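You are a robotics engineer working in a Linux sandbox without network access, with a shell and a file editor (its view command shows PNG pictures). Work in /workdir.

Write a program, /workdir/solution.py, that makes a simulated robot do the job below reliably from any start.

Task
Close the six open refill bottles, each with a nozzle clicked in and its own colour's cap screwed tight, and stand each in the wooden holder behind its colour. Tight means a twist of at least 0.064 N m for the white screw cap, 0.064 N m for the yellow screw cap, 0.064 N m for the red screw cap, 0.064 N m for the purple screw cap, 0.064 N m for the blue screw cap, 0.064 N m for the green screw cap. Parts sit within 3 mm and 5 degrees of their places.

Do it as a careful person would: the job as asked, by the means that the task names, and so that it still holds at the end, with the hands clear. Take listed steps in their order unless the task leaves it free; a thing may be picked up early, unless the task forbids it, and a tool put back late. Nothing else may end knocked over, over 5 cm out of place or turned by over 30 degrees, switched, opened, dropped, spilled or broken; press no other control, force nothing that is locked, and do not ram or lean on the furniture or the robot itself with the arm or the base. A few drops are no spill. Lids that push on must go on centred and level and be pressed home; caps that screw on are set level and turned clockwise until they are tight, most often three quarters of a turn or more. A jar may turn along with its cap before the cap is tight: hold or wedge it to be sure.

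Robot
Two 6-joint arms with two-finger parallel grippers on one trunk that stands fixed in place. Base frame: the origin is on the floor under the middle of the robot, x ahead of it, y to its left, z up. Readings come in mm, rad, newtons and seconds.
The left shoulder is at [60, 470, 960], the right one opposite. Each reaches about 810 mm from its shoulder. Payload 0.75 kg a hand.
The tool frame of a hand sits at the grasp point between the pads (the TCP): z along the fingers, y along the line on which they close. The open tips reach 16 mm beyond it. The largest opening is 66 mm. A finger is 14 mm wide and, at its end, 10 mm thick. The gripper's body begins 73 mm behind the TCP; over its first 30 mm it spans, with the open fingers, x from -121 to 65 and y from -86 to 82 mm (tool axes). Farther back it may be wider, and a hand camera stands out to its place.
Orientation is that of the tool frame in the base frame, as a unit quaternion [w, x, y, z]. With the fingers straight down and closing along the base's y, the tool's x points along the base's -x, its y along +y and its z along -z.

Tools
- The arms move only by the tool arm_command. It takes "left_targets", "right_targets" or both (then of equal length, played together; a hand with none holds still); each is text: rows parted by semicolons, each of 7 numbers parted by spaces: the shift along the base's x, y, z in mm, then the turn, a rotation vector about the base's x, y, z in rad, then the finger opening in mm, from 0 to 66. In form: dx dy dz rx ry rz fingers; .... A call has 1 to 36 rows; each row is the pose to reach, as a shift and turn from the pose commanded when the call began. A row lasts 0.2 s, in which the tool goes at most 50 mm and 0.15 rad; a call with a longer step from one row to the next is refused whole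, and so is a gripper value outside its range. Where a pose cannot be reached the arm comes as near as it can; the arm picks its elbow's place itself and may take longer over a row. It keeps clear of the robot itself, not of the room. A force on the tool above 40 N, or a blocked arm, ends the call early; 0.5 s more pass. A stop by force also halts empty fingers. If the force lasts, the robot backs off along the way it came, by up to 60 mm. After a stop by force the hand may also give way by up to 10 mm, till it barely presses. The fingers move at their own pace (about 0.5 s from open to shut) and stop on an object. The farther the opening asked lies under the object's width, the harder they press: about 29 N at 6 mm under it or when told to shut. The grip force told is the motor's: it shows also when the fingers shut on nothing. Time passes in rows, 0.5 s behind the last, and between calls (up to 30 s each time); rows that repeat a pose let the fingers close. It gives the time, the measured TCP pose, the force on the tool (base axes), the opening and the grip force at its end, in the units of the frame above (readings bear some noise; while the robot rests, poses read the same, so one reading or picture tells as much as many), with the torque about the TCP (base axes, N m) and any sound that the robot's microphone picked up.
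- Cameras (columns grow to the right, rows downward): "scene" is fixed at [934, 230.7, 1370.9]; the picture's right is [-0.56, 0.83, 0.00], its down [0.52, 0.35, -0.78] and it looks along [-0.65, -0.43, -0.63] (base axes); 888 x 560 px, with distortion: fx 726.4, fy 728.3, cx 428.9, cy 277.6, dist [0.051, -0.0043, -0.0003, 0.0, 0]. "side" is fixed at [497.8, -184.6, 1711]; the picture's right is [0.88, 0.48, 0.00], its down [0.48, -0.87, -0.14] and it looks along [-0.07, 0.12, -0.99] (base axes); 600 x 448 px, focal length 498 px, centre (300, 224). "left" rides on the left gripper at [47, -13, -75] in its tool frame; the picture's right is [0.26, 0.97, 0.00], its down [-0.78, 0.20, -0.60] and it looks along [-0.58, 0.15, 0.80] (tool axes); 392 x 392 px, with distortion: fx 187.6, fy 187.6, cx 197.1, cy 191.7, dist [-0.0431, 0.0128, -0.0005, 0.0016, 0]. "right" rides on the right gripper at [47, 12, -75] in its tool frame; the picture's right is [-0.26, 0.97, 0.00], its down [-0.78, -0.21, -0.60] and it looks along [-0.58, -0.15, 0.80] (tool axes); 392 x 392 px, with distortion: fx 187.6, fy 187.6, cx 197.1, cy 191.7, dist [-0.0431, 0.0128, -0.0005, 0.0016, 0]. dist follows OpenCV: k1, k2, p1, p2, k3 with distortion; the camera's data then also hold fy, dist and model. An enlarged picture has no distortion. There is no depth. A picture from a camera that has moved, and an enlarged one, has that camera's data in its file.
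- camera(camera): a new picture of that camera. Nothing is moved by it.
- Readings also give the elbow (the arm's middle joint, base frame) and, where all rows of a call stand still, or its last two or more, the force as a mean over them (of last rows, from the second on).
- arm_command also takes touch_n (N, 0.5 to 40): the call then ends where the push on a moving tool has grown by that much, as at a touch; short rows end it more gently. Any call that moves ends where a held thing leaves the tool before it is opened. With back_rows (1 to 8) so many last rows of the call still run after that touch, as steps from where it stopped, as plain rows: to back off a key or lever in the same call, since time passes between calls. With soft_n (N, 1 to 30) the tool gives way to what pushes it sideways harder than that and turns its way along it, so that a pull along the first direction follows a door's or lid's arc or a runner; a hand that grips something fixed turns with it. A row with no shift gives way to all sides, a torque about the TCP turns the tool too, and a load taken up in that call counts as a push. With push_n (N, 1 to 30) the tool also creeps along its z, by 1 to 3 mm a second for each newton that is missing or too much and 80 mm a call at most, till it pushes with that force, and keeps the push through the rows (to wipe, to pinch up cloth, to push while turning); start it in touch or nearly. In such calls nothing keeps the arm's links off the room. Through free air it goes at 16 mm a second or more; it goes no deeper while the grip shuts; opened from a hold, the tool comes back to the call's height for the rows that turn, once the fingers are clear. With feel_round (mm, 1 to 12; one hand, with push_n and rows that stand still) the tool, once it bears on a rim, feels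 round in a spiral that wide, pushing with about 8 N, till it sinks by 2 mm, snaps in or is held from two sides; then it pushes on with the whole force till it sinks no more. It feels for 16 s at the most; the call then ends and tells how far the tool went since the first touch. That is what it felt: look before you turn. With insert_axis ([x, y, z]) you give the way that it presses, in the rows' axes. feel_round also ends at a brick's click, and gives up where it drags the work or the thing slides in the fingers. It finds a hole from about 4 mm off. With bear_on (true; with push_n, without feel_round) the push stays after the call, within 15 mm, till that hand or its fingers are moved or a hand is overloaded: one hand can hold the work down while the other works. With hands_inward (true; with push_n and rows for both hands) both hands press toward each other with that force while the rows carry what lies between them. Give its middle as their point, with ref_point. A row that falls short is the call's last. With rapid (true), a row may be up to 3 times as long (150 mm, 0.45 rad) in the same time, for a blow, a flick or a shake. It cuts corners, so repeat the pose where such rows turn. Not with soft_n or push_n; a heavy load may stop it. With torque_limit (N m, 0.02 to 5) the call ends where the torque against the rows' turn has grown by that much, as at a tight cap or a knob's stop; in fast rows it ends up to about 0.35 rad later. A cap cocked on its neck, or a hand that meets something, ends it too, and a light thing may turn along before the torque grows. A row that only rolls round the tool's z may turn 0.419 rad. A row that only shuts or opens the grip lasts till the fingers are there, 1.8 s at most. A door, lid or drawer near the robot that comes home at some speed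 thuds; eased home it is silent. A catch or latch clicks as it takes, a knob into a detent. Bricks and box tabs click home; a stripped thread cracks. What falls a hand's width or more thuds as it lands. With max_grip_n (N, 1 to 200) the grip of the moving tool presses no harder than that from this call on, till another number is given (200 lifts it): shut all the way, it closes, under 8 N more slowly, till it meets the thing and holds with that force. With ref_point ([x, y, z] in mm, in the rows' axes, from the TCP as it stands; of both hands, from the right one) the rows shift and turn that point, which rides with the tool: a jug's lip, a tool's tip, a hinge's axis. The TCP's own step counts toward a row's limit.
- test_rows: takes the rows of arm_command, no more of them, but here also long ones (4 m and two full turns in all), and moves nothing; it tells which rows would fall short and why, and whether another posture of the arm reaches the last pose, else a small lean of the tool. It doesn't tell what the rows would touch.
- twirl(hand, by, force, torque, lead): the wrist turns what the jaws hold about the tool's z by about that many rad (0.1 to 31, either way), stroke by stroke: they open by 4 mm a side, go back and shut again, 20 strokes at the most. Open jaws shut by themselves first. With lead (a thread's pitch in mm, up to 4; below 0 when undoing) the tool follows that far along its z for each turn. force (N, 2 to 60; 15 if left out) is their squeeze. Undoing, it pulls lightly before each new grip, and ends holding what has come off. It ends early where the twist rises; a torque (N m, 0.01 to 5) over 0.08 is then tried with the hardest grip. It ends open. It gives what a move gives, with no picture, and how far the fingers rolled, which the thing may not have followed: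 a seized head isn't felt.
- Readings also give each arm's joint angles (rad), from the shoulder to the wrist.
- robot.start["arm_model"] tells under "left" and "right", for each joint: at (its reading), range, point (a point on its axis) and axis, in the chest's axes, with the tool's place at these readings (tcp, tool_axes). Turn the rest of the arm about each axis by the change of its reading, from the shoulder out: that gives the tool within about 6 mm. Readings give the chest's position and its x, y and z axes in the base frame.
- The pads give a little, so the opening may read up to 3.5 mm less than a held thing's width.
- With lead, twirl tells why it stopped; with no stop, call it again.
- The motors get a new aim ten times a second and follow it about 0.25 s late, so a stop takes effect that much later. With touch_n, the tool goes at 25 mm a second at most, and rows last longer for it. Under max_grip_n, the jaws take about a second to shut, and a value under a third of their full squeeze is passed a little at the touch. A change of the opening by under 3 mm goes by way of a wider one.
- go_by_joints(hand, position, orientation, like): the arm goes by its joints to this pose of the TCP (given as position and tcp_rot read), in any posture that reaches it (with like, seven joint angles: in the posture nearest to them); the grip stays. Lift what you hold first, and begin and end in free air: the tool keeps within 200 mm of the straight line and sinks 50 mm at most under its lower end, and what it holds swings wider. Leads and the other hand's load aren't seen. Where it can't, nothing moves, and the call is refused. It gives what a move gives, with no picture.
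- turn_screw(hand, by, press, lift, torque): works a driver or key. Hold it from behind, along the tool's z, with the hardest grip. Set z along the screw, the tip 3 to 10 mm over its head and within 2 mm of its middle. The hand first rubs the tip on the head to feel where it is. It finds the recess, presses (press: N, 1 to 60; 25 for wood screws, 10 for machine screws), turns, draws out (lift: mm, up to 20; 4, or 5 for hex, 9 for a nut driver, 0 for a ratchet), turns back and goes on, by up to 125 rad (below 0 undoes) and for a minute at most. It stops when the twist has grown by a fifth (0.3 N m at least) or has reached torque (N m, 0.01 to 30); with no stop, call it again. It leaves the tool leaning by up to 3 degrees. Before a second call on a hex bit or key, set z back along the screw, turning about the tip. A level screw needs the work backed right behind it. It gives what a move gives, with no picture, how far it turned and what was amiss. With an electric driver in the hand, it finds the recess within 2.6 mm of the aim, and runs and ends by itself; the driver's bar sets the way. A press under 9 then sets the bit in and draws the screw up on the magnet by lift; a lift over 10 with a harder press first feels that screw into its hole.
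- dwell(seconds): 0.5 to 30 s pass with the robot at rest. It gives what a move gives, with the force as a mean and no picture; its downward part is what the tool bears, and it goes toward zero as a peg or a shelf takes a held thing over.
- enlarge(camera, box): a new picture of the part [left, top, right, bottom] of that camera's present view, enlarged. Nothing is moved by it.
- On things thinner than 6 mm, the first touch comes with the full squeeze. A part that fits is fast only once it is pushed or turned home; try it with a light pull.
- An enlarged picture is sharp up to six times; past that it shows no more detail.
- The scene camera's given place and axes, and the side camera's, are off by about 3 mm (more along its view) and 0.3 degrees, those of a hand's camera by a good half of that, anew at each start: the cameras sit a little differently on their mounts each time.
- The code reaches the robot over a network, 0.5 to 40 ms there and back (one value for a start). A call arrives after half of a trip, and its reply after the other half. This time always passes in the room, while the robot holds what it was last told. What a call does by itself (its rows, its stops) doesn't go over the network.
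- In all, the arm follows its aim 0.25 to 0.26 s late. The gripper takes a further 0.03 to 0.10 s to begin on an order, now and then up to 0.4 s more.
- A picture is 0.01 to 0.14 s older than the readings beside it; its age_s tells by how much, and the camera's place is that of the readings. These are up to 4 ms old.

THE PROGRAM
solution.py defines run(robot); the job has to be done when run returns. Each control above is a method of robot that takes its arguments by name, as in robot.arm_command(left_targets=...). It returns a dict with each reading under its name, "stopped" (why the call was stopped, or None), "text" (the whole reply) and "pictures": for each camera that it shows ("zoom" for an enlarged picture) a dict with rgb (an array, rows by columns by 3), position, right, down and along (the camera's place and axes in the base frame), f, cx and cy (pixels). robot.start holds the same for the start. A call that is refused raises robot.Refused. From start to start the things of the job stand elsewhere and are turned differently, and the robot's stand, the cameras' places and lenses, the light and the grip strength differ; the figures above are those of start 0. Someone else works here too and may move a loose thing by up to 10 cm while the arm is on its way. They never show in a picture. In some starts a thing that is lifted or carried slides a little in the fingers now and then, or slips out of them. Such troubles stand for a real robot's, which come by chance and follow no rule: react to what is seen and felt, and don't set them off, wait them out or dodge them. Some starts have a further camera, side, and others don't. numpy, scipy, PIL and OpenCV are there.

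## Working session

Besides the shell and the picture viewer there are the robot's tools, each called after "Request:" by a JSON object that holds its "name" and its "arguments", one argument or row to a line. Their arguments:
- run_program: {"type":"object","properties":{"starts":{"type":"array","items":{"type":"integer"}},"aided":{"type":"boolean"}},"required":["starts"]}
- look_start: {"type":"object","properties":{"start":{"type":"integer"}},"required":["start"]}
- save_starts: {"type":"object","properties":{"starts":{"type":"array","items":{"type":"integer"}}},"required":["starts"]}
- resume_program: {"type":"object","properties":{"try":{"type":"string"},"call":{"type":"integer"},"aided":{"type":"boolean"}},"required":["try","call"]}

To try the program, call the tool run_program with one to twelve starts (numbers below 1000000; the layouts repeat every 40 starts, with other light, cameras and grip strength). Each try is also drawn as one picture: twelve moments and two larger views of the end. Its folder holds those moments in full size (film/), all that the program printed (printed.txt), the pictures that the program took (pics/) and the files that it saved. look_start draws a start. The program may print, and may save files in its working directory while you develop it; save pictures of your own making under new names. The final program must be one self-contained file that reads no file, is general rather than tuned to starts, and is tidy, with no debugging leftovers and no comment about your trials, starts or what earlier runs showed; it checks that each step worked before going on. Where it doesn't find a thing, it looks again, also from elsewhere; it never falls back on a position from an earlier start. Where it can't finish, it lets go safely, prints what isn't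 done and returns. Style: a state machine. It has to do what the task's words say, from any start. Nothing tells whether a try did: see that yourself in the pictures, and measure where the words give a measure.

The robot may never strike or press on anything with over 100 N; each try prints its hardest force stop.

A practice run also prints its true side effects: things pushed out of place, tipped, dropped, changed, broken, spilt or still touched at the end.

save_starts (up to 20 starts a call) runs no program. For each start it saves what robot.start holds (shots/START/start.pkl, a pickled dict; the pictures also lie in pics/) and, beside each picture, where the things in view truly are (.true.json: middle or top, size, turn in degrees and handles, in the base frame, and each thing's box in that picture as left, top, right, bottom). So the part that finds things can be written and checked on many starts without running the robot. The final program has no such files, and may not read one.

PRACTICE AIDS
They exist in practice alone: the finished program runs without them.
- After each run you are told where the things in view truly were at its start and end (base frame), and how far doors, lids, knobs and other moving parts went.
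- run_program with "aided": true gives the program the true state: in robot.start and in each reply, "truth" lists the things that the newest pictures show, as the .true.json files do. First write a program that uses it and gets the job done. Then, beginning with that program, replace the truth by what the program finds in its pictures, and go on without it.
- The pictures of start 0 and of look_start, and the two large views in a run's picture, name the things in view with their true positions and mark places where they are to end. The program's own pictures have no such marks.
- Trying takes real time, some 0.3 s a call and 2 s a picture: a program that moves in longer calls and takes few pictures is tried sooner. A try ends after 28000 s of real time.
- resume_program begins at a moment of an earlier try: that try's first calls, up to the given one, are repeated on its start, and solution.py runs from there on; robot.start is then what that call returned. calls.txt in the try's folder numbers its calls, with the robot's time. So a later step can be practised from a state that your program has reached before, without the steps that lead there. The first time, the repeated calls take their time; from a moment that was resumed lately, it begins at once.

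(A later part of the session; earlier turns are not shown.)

```bash
cd /workdir; cat src/p3_belief.py src/p3c_views.py
```

```text
# ---------------------------------------------------------------------------
# What is known of the world: one Kalman filter over the arms' reading errors,
# the cameras' mounts and the poses of the things, fed by outlines in pictures.
# ---------------------------------------------------------------------------

class Belief:
    """The filter's mean and covariance, handed out in slices."""

    def __init__(self):
        self.mean, self.cov = np.zeros(0), np.zeros((0, 0))

    def claim(self, count):
        start = len(self.mean)
        self.mean, self.cov = np.pad(self.mean, (0, count)), np.pad(self.cov, (0, count))
        return slice(start, start + count)

    def restart(self, part, sigma):
        self.mean[part] = self.cov[part] = self.cov[:, part] = 0
        self.loosen(part, sigma)

    def loosen(self, part, sigma):
        self.cov[part, part] += np.diag(np.square(sigma))

    def copy(self):
        return self.mean.copy(), self.cov.copy()

    def restore(self, copy):
        self.mean, self.cov = (array.copy() for array in copy)

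    def fade(self, part, sigma, keep):
        self.mean[part] *= keep
        self.cov[part] *= keep
        self.cov[:, part] *= keep
        self.loosen(part, np.multiply(sigma, np.sqrt(1 - keep ** 2)))


def spread(shift, angle):
    return np.r_[np.broadcast_to(shift, 3), np.broadcast_to(angle, 3)]


def carried(slope, lever):
    """The slope of a pose, carried over to a point that is fixed to it."""
    return np.r_[slope[:3] + np.cross(slope[3:].T, lever).T, slope[3:]]


class Frame:
    """An uncertain pose, in the base frame or riding on a parent."""

    def __init__(self, belief, pose, sigma, parent=None):
        self.belief, self.part = belief, belief.claim(6)
        self.restart(pose, sigma, parent)

    def restart(self, pose, sigma, parent=None):
        self.origin, self.parent = pose, parent
        self.belief.restart(self.part, sigma)

    def local(self):
        error = self.belief.mean[self.part]
        return self.origin[0] + error[:3], turn(error[3:]) @ self.origin[1]

    def pose(self):
        return compose(self.parent.pose(), self.local()) if self.parent else self.local()

    def slope(self):
        """How the pose in the base frame changes with the filter's state."""
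        slope, axes = np.zeros((6, len(self.belief.mean))), np.eye(3)
        if self.parent:
            axes = self.parent.pose()[1]
            slope = carried(self.parent.slope(), axes @ self.local()[0])
        slope[:, self.part] = np.kron(np.eye(2), axes)
        return slope

    def hand_over(self, parent, sigma):
        """From now on ride on another parent (None: rest in the room)."""
        belief, pose, slope = self.belief, self.pose(), self.slope()
        if parent:
            outer = parent.pose()
            slope = np.kron(np.eye(2), outer[1].T) @ (slope - carried(parent.slope(), pose[0] - outer[0]))
            pose = compose(invert(outer), pose)
        cross = slope @ belief.cov
        belief.cov[self.part], belief.cov[:, self.part] = cross, cross.T
        belief.cov[self.part, self.part] = cross @ slope.T
        belief.mean[self.part] = 0
        belief.loosen(self.part, sigma)
        self.origin, self.parent = pose, parent


class Thing(Frame):
    """A part of the job: placed once it has been found, and seen until pictures lack it."""

    def __init__(self, belief, kind, colour, shape):
        super().__init__(belief, (np.zeros(3), np.eye(3)), np.zeros(6))
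        self.kind, self.colour, self.shape = kind, colour, shape
        self.placed = self.seen = False
        self.witnesses, self.misses = [], 0

    def __str__(self):
        return self.kind if self.kind in ("nozzle", "holder") else f"{self.colour} {self.kind}"

    def middle(self):
        return place(self.pose(), self.shape.middle)

    def whole(self):
        """Its shape with nothing of it sunk in the tray."""
        return NOZZLE if self.shape is RACKED_NOZZLE else self.shape

    def lean(self):
        return np.arccos(np.clip(self.pose()[1][2, 2], -1, 1))

    def lies(self):
        return self.lean() > 0.7

    def held(self):
        return isinstance(self.parent, Arm)

    def play(self):
        """How far it may have been nudged, or have slid in the fingers."""
        if self.held():
            return spread([2.5, 0.2, 2.5], [0.01, 0.07, 0.01])
        if self.parent:
            return spread([1.5, 1.5, 0.5] if self.kind == "bottle" else [0.3, 0.3, 1.5], [0.02, 0.02, 0])
        if self.lies():
            return spread(3, [0.08, 0.08, 0.15])
        return spread([3, 3, 0], [0, 0, 0.015 * (self.kind == "holder")])

    def turn_up(self, pose, sigma):
        """It has been found anew, by itself on the bench."""
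        self.restart(pose, sigma)
        self.placed = self.seen = True
        self.witnesses, self.misses = [], 0

    def loosen(self, sigma):
        self.belief.loosen(self.part, sigma)

    def unsettle(self, camera, guess=None):
        """It is not quite where a camera should see it; only a hand's own camera sees a slide for sure."""
        if guess:
            self.belief.mean[self.part] = gap(guess, self.origin)
        if self.held() and camera is not self.parent.camera:
            self.belief.loosen(self.parent.slack, 2.5 * SLACK)
            self.loosen(0.4 * self.play())
        else:
            self.loosen(self.play())

    def confirm(self, eye):
        """A picture from this place shows it where it is thought to be."""
        self.seen, self.misses = True, 0
        if all(unit(eye - self.middle()) @ way < 0.96 for way in self.witnesses):
            self.witnesses.append(unit(eye - self.middle()))

    def miss(self):
        """A picture that should show it does not."""
        self.misses += 1
        self.seen &= self.misses < min(2, len(self.witnesses))


# ---------------------------------------------------------------------------
# Pictures, and the outlines that things make in them.
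# ---------------------------------------------------------------------------

HUES = {"red": (5, 22), "yellow": (55, 22), "green": (122, 42), "blue": (213, 26), "purple": (266, 34)}
COLOURS = (*HUES, "white")
STILL = np.zeros((1, 1, 2))
FINE_FIT, GOOD_FIT, POOR_FIT = 0.58, 0.42, 0.19


def ramp(value, low, high):
    return np.clip((value - low) / (high - low), 0, 1)


def balanced(rgb):
    """The picture without the cast that its grey parts show."""
    top = rgb.max(2)
    grey = rgb[(rgb.min(2) > 0.62 * top) & (top > 40) & (top < 200)]
    if len(grey) < 100:
        return rgb
    cast = np.median(grey / grey.mean(1, keepdims=True), 0)
    return np.clip(rgb * cast ** (ramp(rgb.min(2, keepdims=True), 170, 250) - 1), 0, 255).astype(np.float32)


def tint(rgb, colour):
    """How much each pixel is of a colour, from 0 to 1."""
    hue, saturation, value = cv2.split(cv2.cvtColor(rgb / 255, cv2.COLOR_RGB2HSV))
    if colour == "white":
        coloured = np.max([tint(rgb, other) for other in HUES], 0)
        return (1 - coloured) * ramp(saturation, 0.36, 0.22) * ramp(value, 0.12, 0.25)
    middle, width = HUES[colour]
    depth = ramp(saturation + 0.15 * ramp(value, 0.85, 1) * (colour == "yellow"), 0.22, 0.4)
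    return ramp(abs((hue - middle + 180) % 360 - 180), width, 0.6 * width) * depth * ramp(value, 0.05, 0.15)


def grain(rgb):
    """The direction of the edges, as a vector of twice its angle and of a length under 1."""
    across, down = (cv2.Sobel(rgb, -1, 1 - k, k) / 8 for k in (0, 1))
    uu, vv, uv = (across ** 2).sum(2), (down ** 2).sum(2), (across * down).sum(2)
    return cv2.GaussianBlur(np.dstack([uu - vv, 2 * uv]) / (uu + vv + 40)[..., None], (0, 0), 0.6)


def sample(image, pixels):
    return cv2.remap(image, pixels.astype(np.float32), None, cv2.INTER_LINEAR)


def lattice(reach, step):
    """A square grid of plane offsets."""
    run = np.arange(-int(reach / step), int(reach / step) + 1) * step
    return np.dstack(np.meshgrid(run, run))


class View:
    """A picture with its camera."""

    def __init__(self, picture, camera):
        self.camera, self.rgb = camera, np.ascontiguousarray(picture["rgb"])
        self.size = np.array(self.rgb.shape[1::-1])
        self.focal = np.array([picture["f"], picture.get("fy", picture["f"])], float)
        self.centre = np.array([picture["cx"], picture["cy"]], float) - 0.5
        self.lens = np.array(picture.get("dist", np.zeros(5)), float)
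        self.smooth = cv2.GaussianBlur(self.rgb.astype(np.float32), (0, 0), 0.7)
        self.layers = {}
        self.aim()

    def aim(self):
        self.eye, self.axes = self.camera.pose()

    def pixels(self, points):
        local = (points - self.eye) @ self.axes
        depth = np.maximum(local[..., 2], 1.0)
        u, v = local[..., 0] / depth, local[..., 1] / depth
        if self.lens.any():
            k1, k2, p1, p2, k3 = self.lens
            r2 = np.minimum(u * u + v * v, 3)
            gain = 1 + r2 * (k1 + r2 * (k2 + r2 * k3))
            u, v = (u * gain + 2 * p1 * u * v + p2 * (r2 + 2 * u * u),
                    v * gain + p1 * (r2 + 2 * v * v) + 2 * p2 * u * v)
        return np.stack([u, v], -1) * self.focal + self.centre

    def scale(self, point):
        """Pixels to a millimetre at a point."""
        return self.focal[0] / max((point - self.eye) @ self.axes[:, 2], 1.0)

    def contains(self, pixels, margin=3):
        return ((pixels > margin) & (pixels < self.size - 1 - margin)).all(-1)

    def layer(self, name, shrink):
        """The picture at a smaller size: as it is ("rgb"), its "grain", or the tint of a colour."""
        if (name, shrink) not in self.layers:
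            if name == "rgb":
                small = cv2.resize(self.rgb.astype(np.float32), None, None, 1 / shrink, 1 / shrink, cv2.INTER_AREA)
                image = balanced(cv2.GaussianBlur(small, (0, 0), 0.6))
            else:
                rgb = self.layer("rgb", shrink)
                image = grain(rgb) if name == "grain" else tint(rgb, name)
            self.layers[name, shrink] = image
        return self.layers[name, shrink]

    def probe(self, name, pixels, scale):
        """A layer's values at pixels, made as coarse as suits things of this scale."""
        shrink = 1.5 ** max(0, round(np.log(scale / 1.3) / np.log(1.5)))
        return sample(self.layer(name, shrink), (pixels + 0.5) / shrink - 0.5)

    def edges(self, pixels, normals, reach):
        """Offset and strength of the likeliest edge along each normal."""
        steps = np.arange(-np.ceil(reach) - 1.5, np.ceil(reach) + 1.6, 0.5)
        line = sample(self.smooth, np.clip(pixels[:, None] + normals[:, None] * steps[:, None], 0, self.size - 1))
        contrast, steps = norm(line[:, 4:] - line[:, :-4]), steps[2:-2]
        before, here, after = contrast[:, :-2], contrast[:, 1:-1], contrast[:, 2:]
        peak = (here >= after) & (here > before)
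        best = np.argmax(np.sqrt(here) * peak * np.exp(-0.5 * (steps[1:-1] / reach) ** 2), 1)
        before, here, after, peak = (a[np.arange(len(best)), best] for a in (before, here, after, peak))
        nudge = 0.25 * (before - after) / np.minimum(before - 2 * here + after, -1e-6)
        return steps[1:-1][best] + nudge * peak, here * peak


class Outline:
    """The visible part of the outline that a shape at a pose has in a view."""

    def __init__(self, view, shape, colour, pose, screens=(), step=2.0):
        self.view, self.shape, self.colour, self.pose = view, shape, colour, pose
        self.scale = view.scale(place(pose, shape.middle))
        points, tangents, normals = shape.outline(place(invert(pose), view.eye), step)
        world = place(pose, points)
        pixels = view.pixels(world)
        seen = view.contains(pixels)
        for screen, at, margin in screens:
            if seen.any():
                back = invert(at)
                seen[seen] = ~screen.hides(place(back, world[seen]), place(back, view.eye), margin)
        self.share, self.points, self.world, self.spots = seen.mean(), points[seen], world[seen], pixels[seen]
        run = unit(self.motion(tangents[seen] @ pose[1].T))
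        across = run[:, ::-1] * [1, -1]
        outward = (self.motion(normals[seen] @ pose[1].T) * across).sum(1)
        self.normals = across * np.where(outward < 0, -1, 1)[:, None]
        self.rates = np.stack([self.motion(axis) for axis in np.eye(3)], -1)

    def motion(self, direction):
        """How fast the points move in the picture as they move along a direction."""
        return (self.view.pixels(self.world + 0.05 * direction) - self.spots) / 0.05

    def likeness(self, colour, offsets=STILL):
        """How surely the inside is of a colour, for each row of pixel offsets."""
        inside = self.spots + offsets - self.normals * max(2.2 * self.scale, 1.8)
        share = self.view.probe(colour, inside, self.scale).mean(1)
        return ramp(share, 0.55, 0.85) if colour == "white" else ramp(share, 0.05, 0.3)

    def scores(self, offsets=STILL):
        """How well the outline suits edges and colour, for each row of pixel offsets."""
        (u, v), field = self.normals.T, self.view.probe("grain", self.spots + offsets, self.scale)
        edges = field.reshape(len(field), -1) @ np.c_[u * u - v * v, 2 * u * v].ravel().astype(np.float32) / len(u)
        return edges * self.likeness(self.colour, offsets) if self.colour else edges

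    def level_scores(self, shifts):
        """The scores for level shifts of the shape."""
        return self.scores(np.tensordot(shifts, self.rates[..., :2], (1, 2)))

    def slide(self, reach):
        """The best score, and its pose, within a level shift of this reach."""
        shifts = lattice(reach, 0.75).reshape(-1, 2)
        scores = self.level_scores(shifts)
        return scores.max(), shifted(self.pose, np.r_[shifts[scores.argmax()], 0])


class Trace(Outline):
    """A thing's outline, tied to the filter's state."""

    def __init__(self, view, thing, screens):
        step = max(0.8, 2.5 / view.scale(thing.middle()))
        super().__init__(view, thing.shape, None if thing.held() else thing.colour, thing.pose(), screens, step)
        self.thing, self.screens, self.coarse = thing, screens, max(1.0, self.scale / 3)
        rates = np.einsum("ni,nij->nj", self.normals, self.rates)
        self.rows = np.c_[rates, np.cross(self.world - self.pose[0], rates)]
        self.slope = thing.slope() - carried(view.camera.slope(), self.pose[0] - view.eye)

    def pixels(self):
        return self.view.pixels(place(self.thing.pose(), self.points))

    def agreement(self, matched):
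        """How much of the outline is matched: in all, and across the direction in which it is least."""
        share, normals, prior = matched.mean(), self.normals, 4 * np.eye(2)
        ratio = np.linalg.solve(normals.T @ normals + prior, normals[matched].T @ normals[matched] + share * prior)
        return np.sqrt(share * abs(np.linalg.eigvals(ratio)).min())

    def slid(self):
        """The pose between the pads that suits the edges best, if a held thing has slid or swung far."""
        tool, (point, axes) = self.thing.parent.pose(), self.thing.local()
        shifts, found = np.insert(lattice(4, 1).reshape(-1, 2), 1, 0, axis=1), []
        for angle, run in itertools.product(np.arange(-4, 5) * 3.5 / self.shape.extent, range(-8, 25, 8)):
            pose = compose((np.zeros(3), turn(Y * angle)), (point - axes[:, 2] * run, axes))
            outline = Outline(self.view, self.shape, None, compose(tool, pose), self.screens)
            if outline.share > 0.5 * self.share and len(outline.points) > 15:
                scores = outline.scores(np.tensordot(shifts @ tool[1].T, outline.rates, (1, 2)))
                found.append((scores.max() - 0.05 * abs(angle), shifted(pose, shifts[scores.argmax()])))
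        pose = max(found, key=lambda entry: entry[0], default=(0, (point, axes)))[1]
        return pose if norm(gap(pose, (point, axes)) / spread(3, 0.1)) > 1 else None

    def strayed(self, fit):
        """May an outline that fits this badly belong a few millimetres off?"""
        if fit > FINE_FIT or self.share < 0.3 or len(self.points) < 20:
            return False
        shifts = lattice(7 * self.scale, self.coarse).reshape(-1, 1, 2)
        scores = self.scores(shifts + self.pixels() - self.spots)
        here = scores[norm(shifts[:, 0]) < 1.5 * self.coarse].max()
        return scores.max() > max(0.3, here + 0.1 * (fit > GOOD_FIT) - 0.01)

    def doubt(self, cov):
        """Standard deviation of the outline's place in the picture, in pixels."""
        local = self.slope @ cov @ self.slope.T
        return np.sqrt(np.einsum("ni,ij,nj->n", self.rows, local, self.rows).max())

    def evidence(self, offsets, weights, blur):
        """Information on the filter's state from outline offsets that share errors of pose and size."""
        rows = np.c_[self.rows, np.full(len(offsets), self.scale)]
        matrix, vector = rows.T @ (rows * weights[:, None]), rows.T @ (weights * offsets)
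        shared = 0.08 + blur / self.scale
        damp = np.linalg.inv(np.eye(7) + matrix * np.r_[spread(shared, 0.003), shared] ** 2)
        return self.slope.T @ (damp @ matrix)[:6, :6] @ self.slope, self.slope.T @ (damp @ vector)[:6]
```

```bash
cd /workdir; cat src/p4_arm.py src/p5_sight.py
```

```text
# ---------------------------------------------------------------------------
# An arm: its readings, their errors, and moves that allow for soft joints.
# ---------------------------------------------------------------------------

SOFTNESS = np.array([3.0, 2.3, 2.1, 20.0, 6.0, 20.0]) * 1e-3
GIVE = np.array([3.0, 2.6, 3.8, 20.0, 8.0, 0.0]) * 1e-6
FRICTION = np.array([2.0, 5.0, 4.0, 1.5, 2.0, 2.0]) * 1e-3
LOAD_FRICTION = np.array([0, 1.2, 0, 0, 0, 0]) * 1e-3
ERROR_PRIOR = np.r_[0.05, 0.03, 0.03, 0.05, 0.05, 0.05, 9, 9, 4, 0.012, 0.012, 0.012]
SLACK = spread(0.5, 0.002)


class Trouble(Exception):
    """A step did not work out."""


def camera_pose(picture):
    axes = np.c_[picture["right"], picture["down"], picture["along"]]
    return np.array(picture["position"], float), Rotation.from_matrix(axes).as_matrix()


class Arm:
    def __init__(self, robot, side, belief):
        self.robot, self.side, self.belief = robot, side, belief
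        self.errors, self.slack = belief.claim(12), belief.claim(6)
        belief.restart(self.errors, ERROR_PRIOR)
        belief.restart(self.slack, SLACK)
        self.joints = None
        self.read(robot.start)
        mount = compose(invert(forward(side, self.joints)), camera_pose(robot.start["pictures"][side]))
        self.camera = Frame(belief, mount, spread(1.3, 0.003), self)
        self.command, self.opening = self.joints + self.lag(self.joints, 0), OPEN
        self.heading, self.trim = np.zeros((2, 6))

    def read(self, reply):
        side = self.side
        w, *xyz = reply[side + "_tcp_rot"]
        pose = np.array(reply[side + "_position"], float), Rotation.from_quat([*xyz, w]).as_matrix()
        joints = np.delete(reply[side + "_joint angles"], 2) * JOINT_SIGN[side]
        weights = 1 / spread(0.08, 0.0007)
        matrix = np.r_[jacobian(side, joints) * weights[:, None], np.eye(6) / 0.0006]
        misfit = np.r_[gap(pose, forward(side, joints)) * weights, np.zeros(6)]
        joints = joints + np.linalg.lstsq(matrix, misfit, rcond=None)[0]
        if self.joints is not None:
            self.belief.fade(self.slack, SLACK, np.exp(-norm(joints - self.joints) / 1.5))
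        self.joints, self.stopped = joints, reply.get("stopped")
        self.snapped = "snap" in reply.get("text", "").partition("heard")[2]
        self.force, self.moment = np.array(reply[side + "_force"]), np.array(reply[side + "_moment"])
        self.width, self.squeeze = reply[side + "_grip_width"], reply[side + "_grasp_force"]

    def footing(self):
        """The true pose of the frame in which the readings are reckoned."""
        errors = self.belief.mean[self.errors]
        axes = turn(errors[9:])
        return SHOULDER[self.side] + errors[6:9] - axes @ SHOULDER[self.side], axes

    def pose(self, joints=None):
        """Where the tool truly is at these joint readings."""
        joints = self.joints if joints is None else joints
        slack = self.belief.mean[self.slack]
        point, axes = compose(self.footing(), forward(self.side, joints + self.belief.mean[self.errors][:6]))
        return point + slack[:3], turn(slack[3:]) @ axes

    def bodies(self, fingers_only=False):
        """The arm's blocks with their poses."""
        tool = self.pose()
        parts = finger_parts(self.width) if fingers_only else hand_parts(self.width)
        links = chain(self.side, self.joints)
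        limbs = [] if fingers_only else [(UPPER_ARM, links[1]), (FOREARM, links[2])]
        return [(block, compose(tool, at)) for block, at in parts] + limbs

    def slope(self):
        slope = np.zeros((6, len(self.belief.mean)))
        by_joints = jacobian(self.side, self.joints + self.belief.mean[self.errors][:6])
        by_footing = carried(np.eye(6), self.pose()[0] - SHOULDER[self.side])
        slope[:, self.errors] = np.c_[np.kron(np.eye(2), self.footing()[1]) @ by_joints, by_footing]
        slope[:, self.slack] = np.eye(6)
        return slope

    def solve(self, pose, margin=0.0):
        """The joint readings at which the tool truly has one or many poses; NaN where it cannot."""
        slack = self.belief.mean[self.slack]
        pose = compose(invert(self.footing()), (pose[0] - slack[:3], turn(-slack[3:]) @ pose[1]))
        joints = inverse(self.side, pose) - self.belief.mean[self.errors][:6]
        fits = ((joints > JOINT_LOW + margin) & (joints < JOINT_HIGH - margin)).all(-1, keepdims=True)
        return np.where(fits, joints, np.nan)

    def lag(self, joints, heading):
        """How far the command must lead joints that move this way."""
        torque = gravity_torque(self.side, joints)
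        return -SOFTNESS * torque + heading * (FRICTION + LOAD_FRICTION * abs(torque))

    def send(self, commands, opening=None):
        """Play joint commands as rows; tells whether they ran to their end."""
        self.opening = self.opening if opening is None else opening
        for first in range(0, len(commands), 36):
            origin, batch = forward(self.side, self.command), commands[first:first + 36]
            rows = "; ".join(" ".join(f"{value:.5f}" for value in (*gap(forward(self.side, joints), origin),
                                                                   self.opening)) for joints in batch)
            reply = self.robot.arm_command(**{self.side + "_targets": rows})
            self.read(reply)
            self.command = batch[-1]
            if self.stopped or abs(self.command - self.lag(self.joints, 0) - self.joints).max() > 0.12:
                self.command, self.heading = self.joints + self.lag(self.joints, 0), np.zeros(6)
                return False
        return True

    def divide(self, start, end, pace):
        """Joint commands from start to end in steps that a row can take."""
        for count in itertools.count(1):
            steps = np.linspace(start, end, count + 1)
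            poses = [forward(self.side, joints) for joints in steps]
            gaps = np.array([gap(b, a) for a, b in zip(poses, poses[1:])])
            if norm(gaps[:, :3]).max() < pace and norm(gaps[:, 3:]).max() < 0.135:
                return list(steps[1:])

    def follow(self, path, opening=None, pace=40.0, pressed=False):
        """Lead the joints through these readings, ahead by their sag, their friction and a trim.

        The trim is what the command now leads by beyond that, unless the tool is pressed on something.
        """
        start, last, commands = self.joints, self.joints, [self.command]
        if not pressed:
            self.trim = self.command - start - self.lag(start, self.heading)
        for joints in path:
            change = joints - last
            wanted = np.sign(change) * np.where(abs(change) > 0.01, 1.0, 0.8)
            reverses = (abs(change) > 5e-4) & (wanted * (wanted - self.heading) > 0)
            self.heading, last = np.where(reverses, wanted, self.heading), joints
            commands += self.divide(commands[-1], joints + self.trim + self.lag(joints, self.heading), pace)
        done = self.send(commands[1:], opening)
        moved = (self.joints - start) * self.heading > 5e-4
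        self.heading = np.where(moved, np.sign(self.heading), self.heading)
        return done

    def push(self, shift, force, roll=0.0):
        """Shift and turn the tool by a little, and make it bear down with a force."""
        rates = jacobian(self.side, self.joints)
        change = np.linalg.solve(rates, shift) - GIVE * rates[2] * 0.8 * (force - self.force[2])
        change[5] += roll
        self.heading = np.zeros(6)
        return self.send(self.divide(self.command, self.command + change, 6))

    def grip(self, opening):
        return self.send([self.command], opening)

    def line(self, pose):
        """Joint readings along the straight way to a pose."""
        start = self.pose()
        way = gap(pose, start)
        count = int(max(norm(way[:3]) / 30, norm(way[3:]) / 0.11)) + 1
        path = [self.solve((start[0] + way[:3] * part, turn(way[3:] * part) @ start[1]))
                for part in np.linspace(0, 1, count + 1)[1:]]
        if np.isnan(path).any():
            raise Trouble(f"the {self.side} arm cannot reach that far")
        return path

    def glide(self, pose, **options):
        return self.follow(self.line(pose), **options)

    def near(self, pose, tolerance):
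        miss = gap(self.pose(), pose)
        return norm(miss[:3] * [1, 1, 0.55]) < tolerance and norm(miss[3:]) < 0.02

    def settle(self, pose, tolerance):
        """Glide to a pose and correct until the tool is within the tolerance, or nearly so."""
        for attempt in range(8):
            if self.near(pose, tolerance * (1 + 0.08 * attempt)):
                break
            if not self.glide(pose):
                return False
        return True


# ---------------------------------------------------------------------------
# The world as the program knows it, and how pictures keep that up to date.
# ---------------------------------------------------------------------------

ON_THREAD = spread([0.3, 0.3, 0.8], [0.02, 0.02, 0])


class World:
    def __init__(self, robot):
        self.robot, self.belief = robot, Belief()
        self.arms = {side: Arm(robot, side, self.belief) for side in SIDES}
        self.cameras = {side: arm.camera for side, arm in self.arms.items()}
        self.lenses = {}
        for name, picture in robot.start["pictures"].items():
            if name not in SIDES:
                self.cameras[name] = Frame(self.belief, camera_pose(picture), spread(3.5, 0.005))
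            self.lenses[name] = View(picture, self.cameras[name])
        self.fixed = [name for name in self.cameras if name not in SIDES]
        self.holder = Thing(self.belief, "holder", None, HOLDER)
        self.bottles = {colour: Thing(self.belief, "bottle", colour, BOTTLE) for colour in COLOURS}
        self.caps = {colour: Thing(self.belief, "cap", colour, CAP) for colour in COLOURS}
        nozzles = [Thing(self.belief, "nozzle", "white", RACKED_NOZZLE) for _ in COLOURS]
        self.things = [self.holder, *self.bottles.values(), *self.caps.values(), *nozzles]

    def placed(self):
        return [thing for thing in self.things if thing.placed]

    def riders(self, carrier, kind=None):
        return [thing for thing in self.things if thing.parent is carrier and kind in (None, thing.kind)]

    def held(self):
        return [thing for thing in self.things if thing.held()]

    def missing(self):
        """The things that have to be sought; what rides on another is first looked for with it."""
        return [thing for thing in self.things
                if not (thing.seen or thing.held()) and (not thing.parent or thing.parent.seen)]

    def plug(self, bottle):
        """The nozzle in a bottle is now one with it."""
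        self.things.remove(self.riders(bottle)[0])
        bottle.shape = PLUGGED_BOTTLE

    def join(self, bottle):
        """The cap on a bottle is now one with it."""
        self.things.remove(self.caps[bottle.colour])
        bottle.shape = CLOSED_BOTTLE

    def part(self, bottle):
        """A bottle's cap is a thing of its own again, to be screwed further."""
        cap, bottle.shape = self.caps[bottle.colour], PLUGGED_BOTTLE
        cap.restart((Z * (CAP_SEAT + 1.5), np.eye(3)), ON_THREAD * 2, bottle)
        cap.seen, cap.misses = True, 0
        self.things.append(cap)

    def picture(self, name, centre=None, radius=None):
        """A new view from a camera: the whole, or enlarged round a point."""
        if centre is None:
            picture = self.robot.camera(camera=name)["pictures"][name]
        else:
            lens = self.lenses[name]
            lens.aim()
            half = lens.size * np.clip(radius * lens.scale(centre) / lens.size[1], 1 / 12, 0.49)
            middle = np.clip(lens.pixels(centre), half, lens.size - half)
            box = [round(value) for value in np.r_[middle - half, middle + half]]
            picture = self.robot.enlarge(camera=name, box=box)["pictures"]["zoom"]
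        return View(picture, self.cameras[name])

    def robot_screens(self, view):
        """The robot's blocks that a camera may see, with their poses and margins."""
        found = [(BASE, (np.zeros(3), np.eye(3)), 5.0)]
        for arm in self.arms.values():
            own = arm.camera is view.camera
            found += [(block, at, 1.0 if own else 3.0) for block, at in arm.bodies(fingers_only=own)]
        return [(block, at, margin) for block, at, margin in found
                if block.distance(place(invert(at), view.eye)) > margin]

    def screens(self, view, middle, extent, but=None):
        """Whatever may stand between a camera and a body."""
        found = [(other.shape, other.pose(), -0.25 if other is self.holder else 0.5)
                 for other in self.things if other.seen and other is not but]
        ray = unit(middle - view.eye)
        return [(shape, at, margin) for shape, at, margin in found + self.robot_screens(view)
                if norm(np.cross(place(at, shape.middle) - view.eye, ray)) < 1.3 * (shape.extent + extent)]

    def traces(self, view, things):
        view.aim()
        found = []
        for thing in things:
            middle, extent = thing.middle(), thing.shape.extent
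            ahead = (middle - view.eye) @ view.axes[:, 2] > 0.5 * norm(middle - view.eye)
            if ahead and view.contains(view.pixels(middle), -extent * view.scale(middle)):
                trace = Trace(view, thing, self.screens(view, middle, extent, thing))
                if len(trace.points) >= 8 and trace.share > 0.15:
                    found.append(trace)
        return found

    def adjust(self, prior, findings, blur=0.15):
        """One step of the iterated filter; returns the covariance that it would leave."""
        belief, count = self.belief, len(prior)
        matrix, vector = np.zeros((count, count)), np.zeros(count)
        for trace, offsets, weights in findings:
            more_matrix, more_vector = trace.evidence(offsets, weights, blur)
            matrix, vector = matrix + more_matrix, vector + more_vector
        cov = np.linalg.solve(np.eye(count) + belief.cov @ matrix, belief.cov)
        belief.mean[:] = prior + cov @ (vector + matrix @ (belief.mean - prior))
        return (cov + cov.T) / 2

    def observe(self, view, things=None):
        """Fit the things' outlines to a view; returns each trace with how well it fits."""
        prior, cov = self.belief.mean.copy(), self.belief.cov
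        things = things or self.placed()
        traces = self.traces(view, things)
        firm = [trace for trace in traces if trace.thing.seen]
        if len(firm) > 2 and np.median([trace.doubt(cov) for trace in firm]) > 4:
            cov = self.adjust(prior, common_leads(firm, cov), blur=2.0)
            traces = self.traces(view, things)
        for _ in range(2):
            if any(trace.doubt(cov) > 1.2 * trace.coarse for trace in traces):
                leads = [lead for trace in traces for lead in own_lead(trace, cov)]
                cov = self.adjust(prior, leads, blur=0.8)
                traces = self.traces(view, things)
        fits = {}
        for reach in (4, 3, 3, 2, 2):
            view.aim()
            findings = []
            for trace in traces:
                reach_here = reach * trace.coarse
                offsets, strength = view.edges(trace.pixels(), trace.normals, reach_here)
                weights = np.minimum(strength / 40, 1) / (1 + (offsets / (0.3 * reach_here)) ** 2)
                fits[trace] = trace.agreement((abs(offsets) < 0.9 * trace.coarse) & (strength > 12))
                if reach == 2:
                    fits[trace] *= ramp(trace.scores((trace.pixels() - trace.spots)[None])[0], 0.1, 0.25)
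                if reach > 2 or fits[trace] > GOOD_FIT:
                    findings.append((trace, offsets, weights / trace.coarse ** 2))
            cov = self.adjust(prior, findings)
        self.belief.cov = cov
        view.aim()
        return fits

    def reconsider(self, view, prior, fits):
        """Try whether the things that fit badly have been nudged or have slid; returns the fits that hold."""
        slides = {trace.thing: trace.slid() for trace, fit in fits.items()
                  if trace.thing.parent is view.camera.parent and trace.thing.held() and fit < FINE_FIT + 0.08}
        strays = {trace.thing: max(FINE_FIT - 0.08 * trace.thing.held(), fit + 0.14) for trace, fit in fits.items()
                  if slides.get(trace.thing) or trace.strayed(fit)}
        settled = self.belief.copy()
        while strays:
            self.belief.restore(prior)
            for thing in strays:
                thing.unsettle(view.camera, slides.get(thing))
            again = self.observe(view)
            proven = [trace.thing for trace, fit in again.items() if fit > strays.get(trace.thing, 1)]
            if len(proven) == len(strays):
                return again
            strays = {thing: strays[thing] for thing in proven}
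        self.belief.restore(settled)
        return fits

    def study(self, view):
        """Learn from a view where things are, and whether they are still there; returns those that it shows."""
        prior, shown = self.belief.copy(), set()
        fits = self.reconsider(view, prior, self.observe(view))
        for trace, fit in fits.items():
            if fit > GOOD_FIT:
                trace.thing.confirm(view.eye)
                shown.add(trace.thing)
            elif fit < POOR_FIT and trace.share > 0.6 and trace.scale > 0.6:
                trace.thing.miss()
        return shown

    def study_closely(self, names, things, radius):
        """Study enlarged pictures from those of the cameras that have some of the things in sight."""
        shown = set()
        for name in names:
            if self.traces(self.lenses[name], things):
                shown |= self.study(self.picture(name, np.mean([thing.middle() for thing in things], 0), radius))
        return shown


def lead(trace, shift, score):
    """A coarse finding: the outline as a whole lies this many pixels off."""
    count = len(trace.points)
    return [(trace, trace.normals @ shift, np.full(count, 4 * score / count / trace.coarse ** 2))] * (score > 0.25)


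def own_lead(trace, cov):
    """Seek an outline as far from its place as the doubt allows."""
    doubt = max(trace.doubt(cov), trace.coarse)
    shifts = lattice(3.5 * doubt, max(trace.coarse, doubt / 6)).reshape(-1, 2)
    scores = trace.scores(shifts[:, None])
    best = np.argmax(scores - 0.012 * (norm(shifts) / doubt) ** 2)
    return lead(trace, shifts[best], float(scores[best]))


def common_leads(traces, cov):
    """Seek many outlines that are all off by about the same shift."""
    reach = 3.5 * np.median([trace.doubt(cov) for trace in traces])
    grid = lattice(reach, max(1.5, reach / 40))
    shifts, slack = grid.reshape(-1, 2), len(grid) // 12 * 2 + 3
    maps = [trace.scores(shifts[:, None]).clip(min=0).reshape(grid.shape[:2]) for trace in traces]
    votes = sum(cv2.dilate(scores ** 2, np.ones((slack, slack))) * (0.3 if trace.colour == "white" else 1)
                for trace, scores in zip(traces, maps))
    near = abs(shifts - shifts[cv2.GaussianBlur(votes, (0, 0), 1).argmax()]).max(1) < reach * slack / len(grid)
    leads = []
    for trace, scores in zip(traces, maps):
        best = np.argmax(scores.ravel() * near)
        leads += lead(trace, shifts[best], float(scores.ravel()[best]))
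    return leads
```

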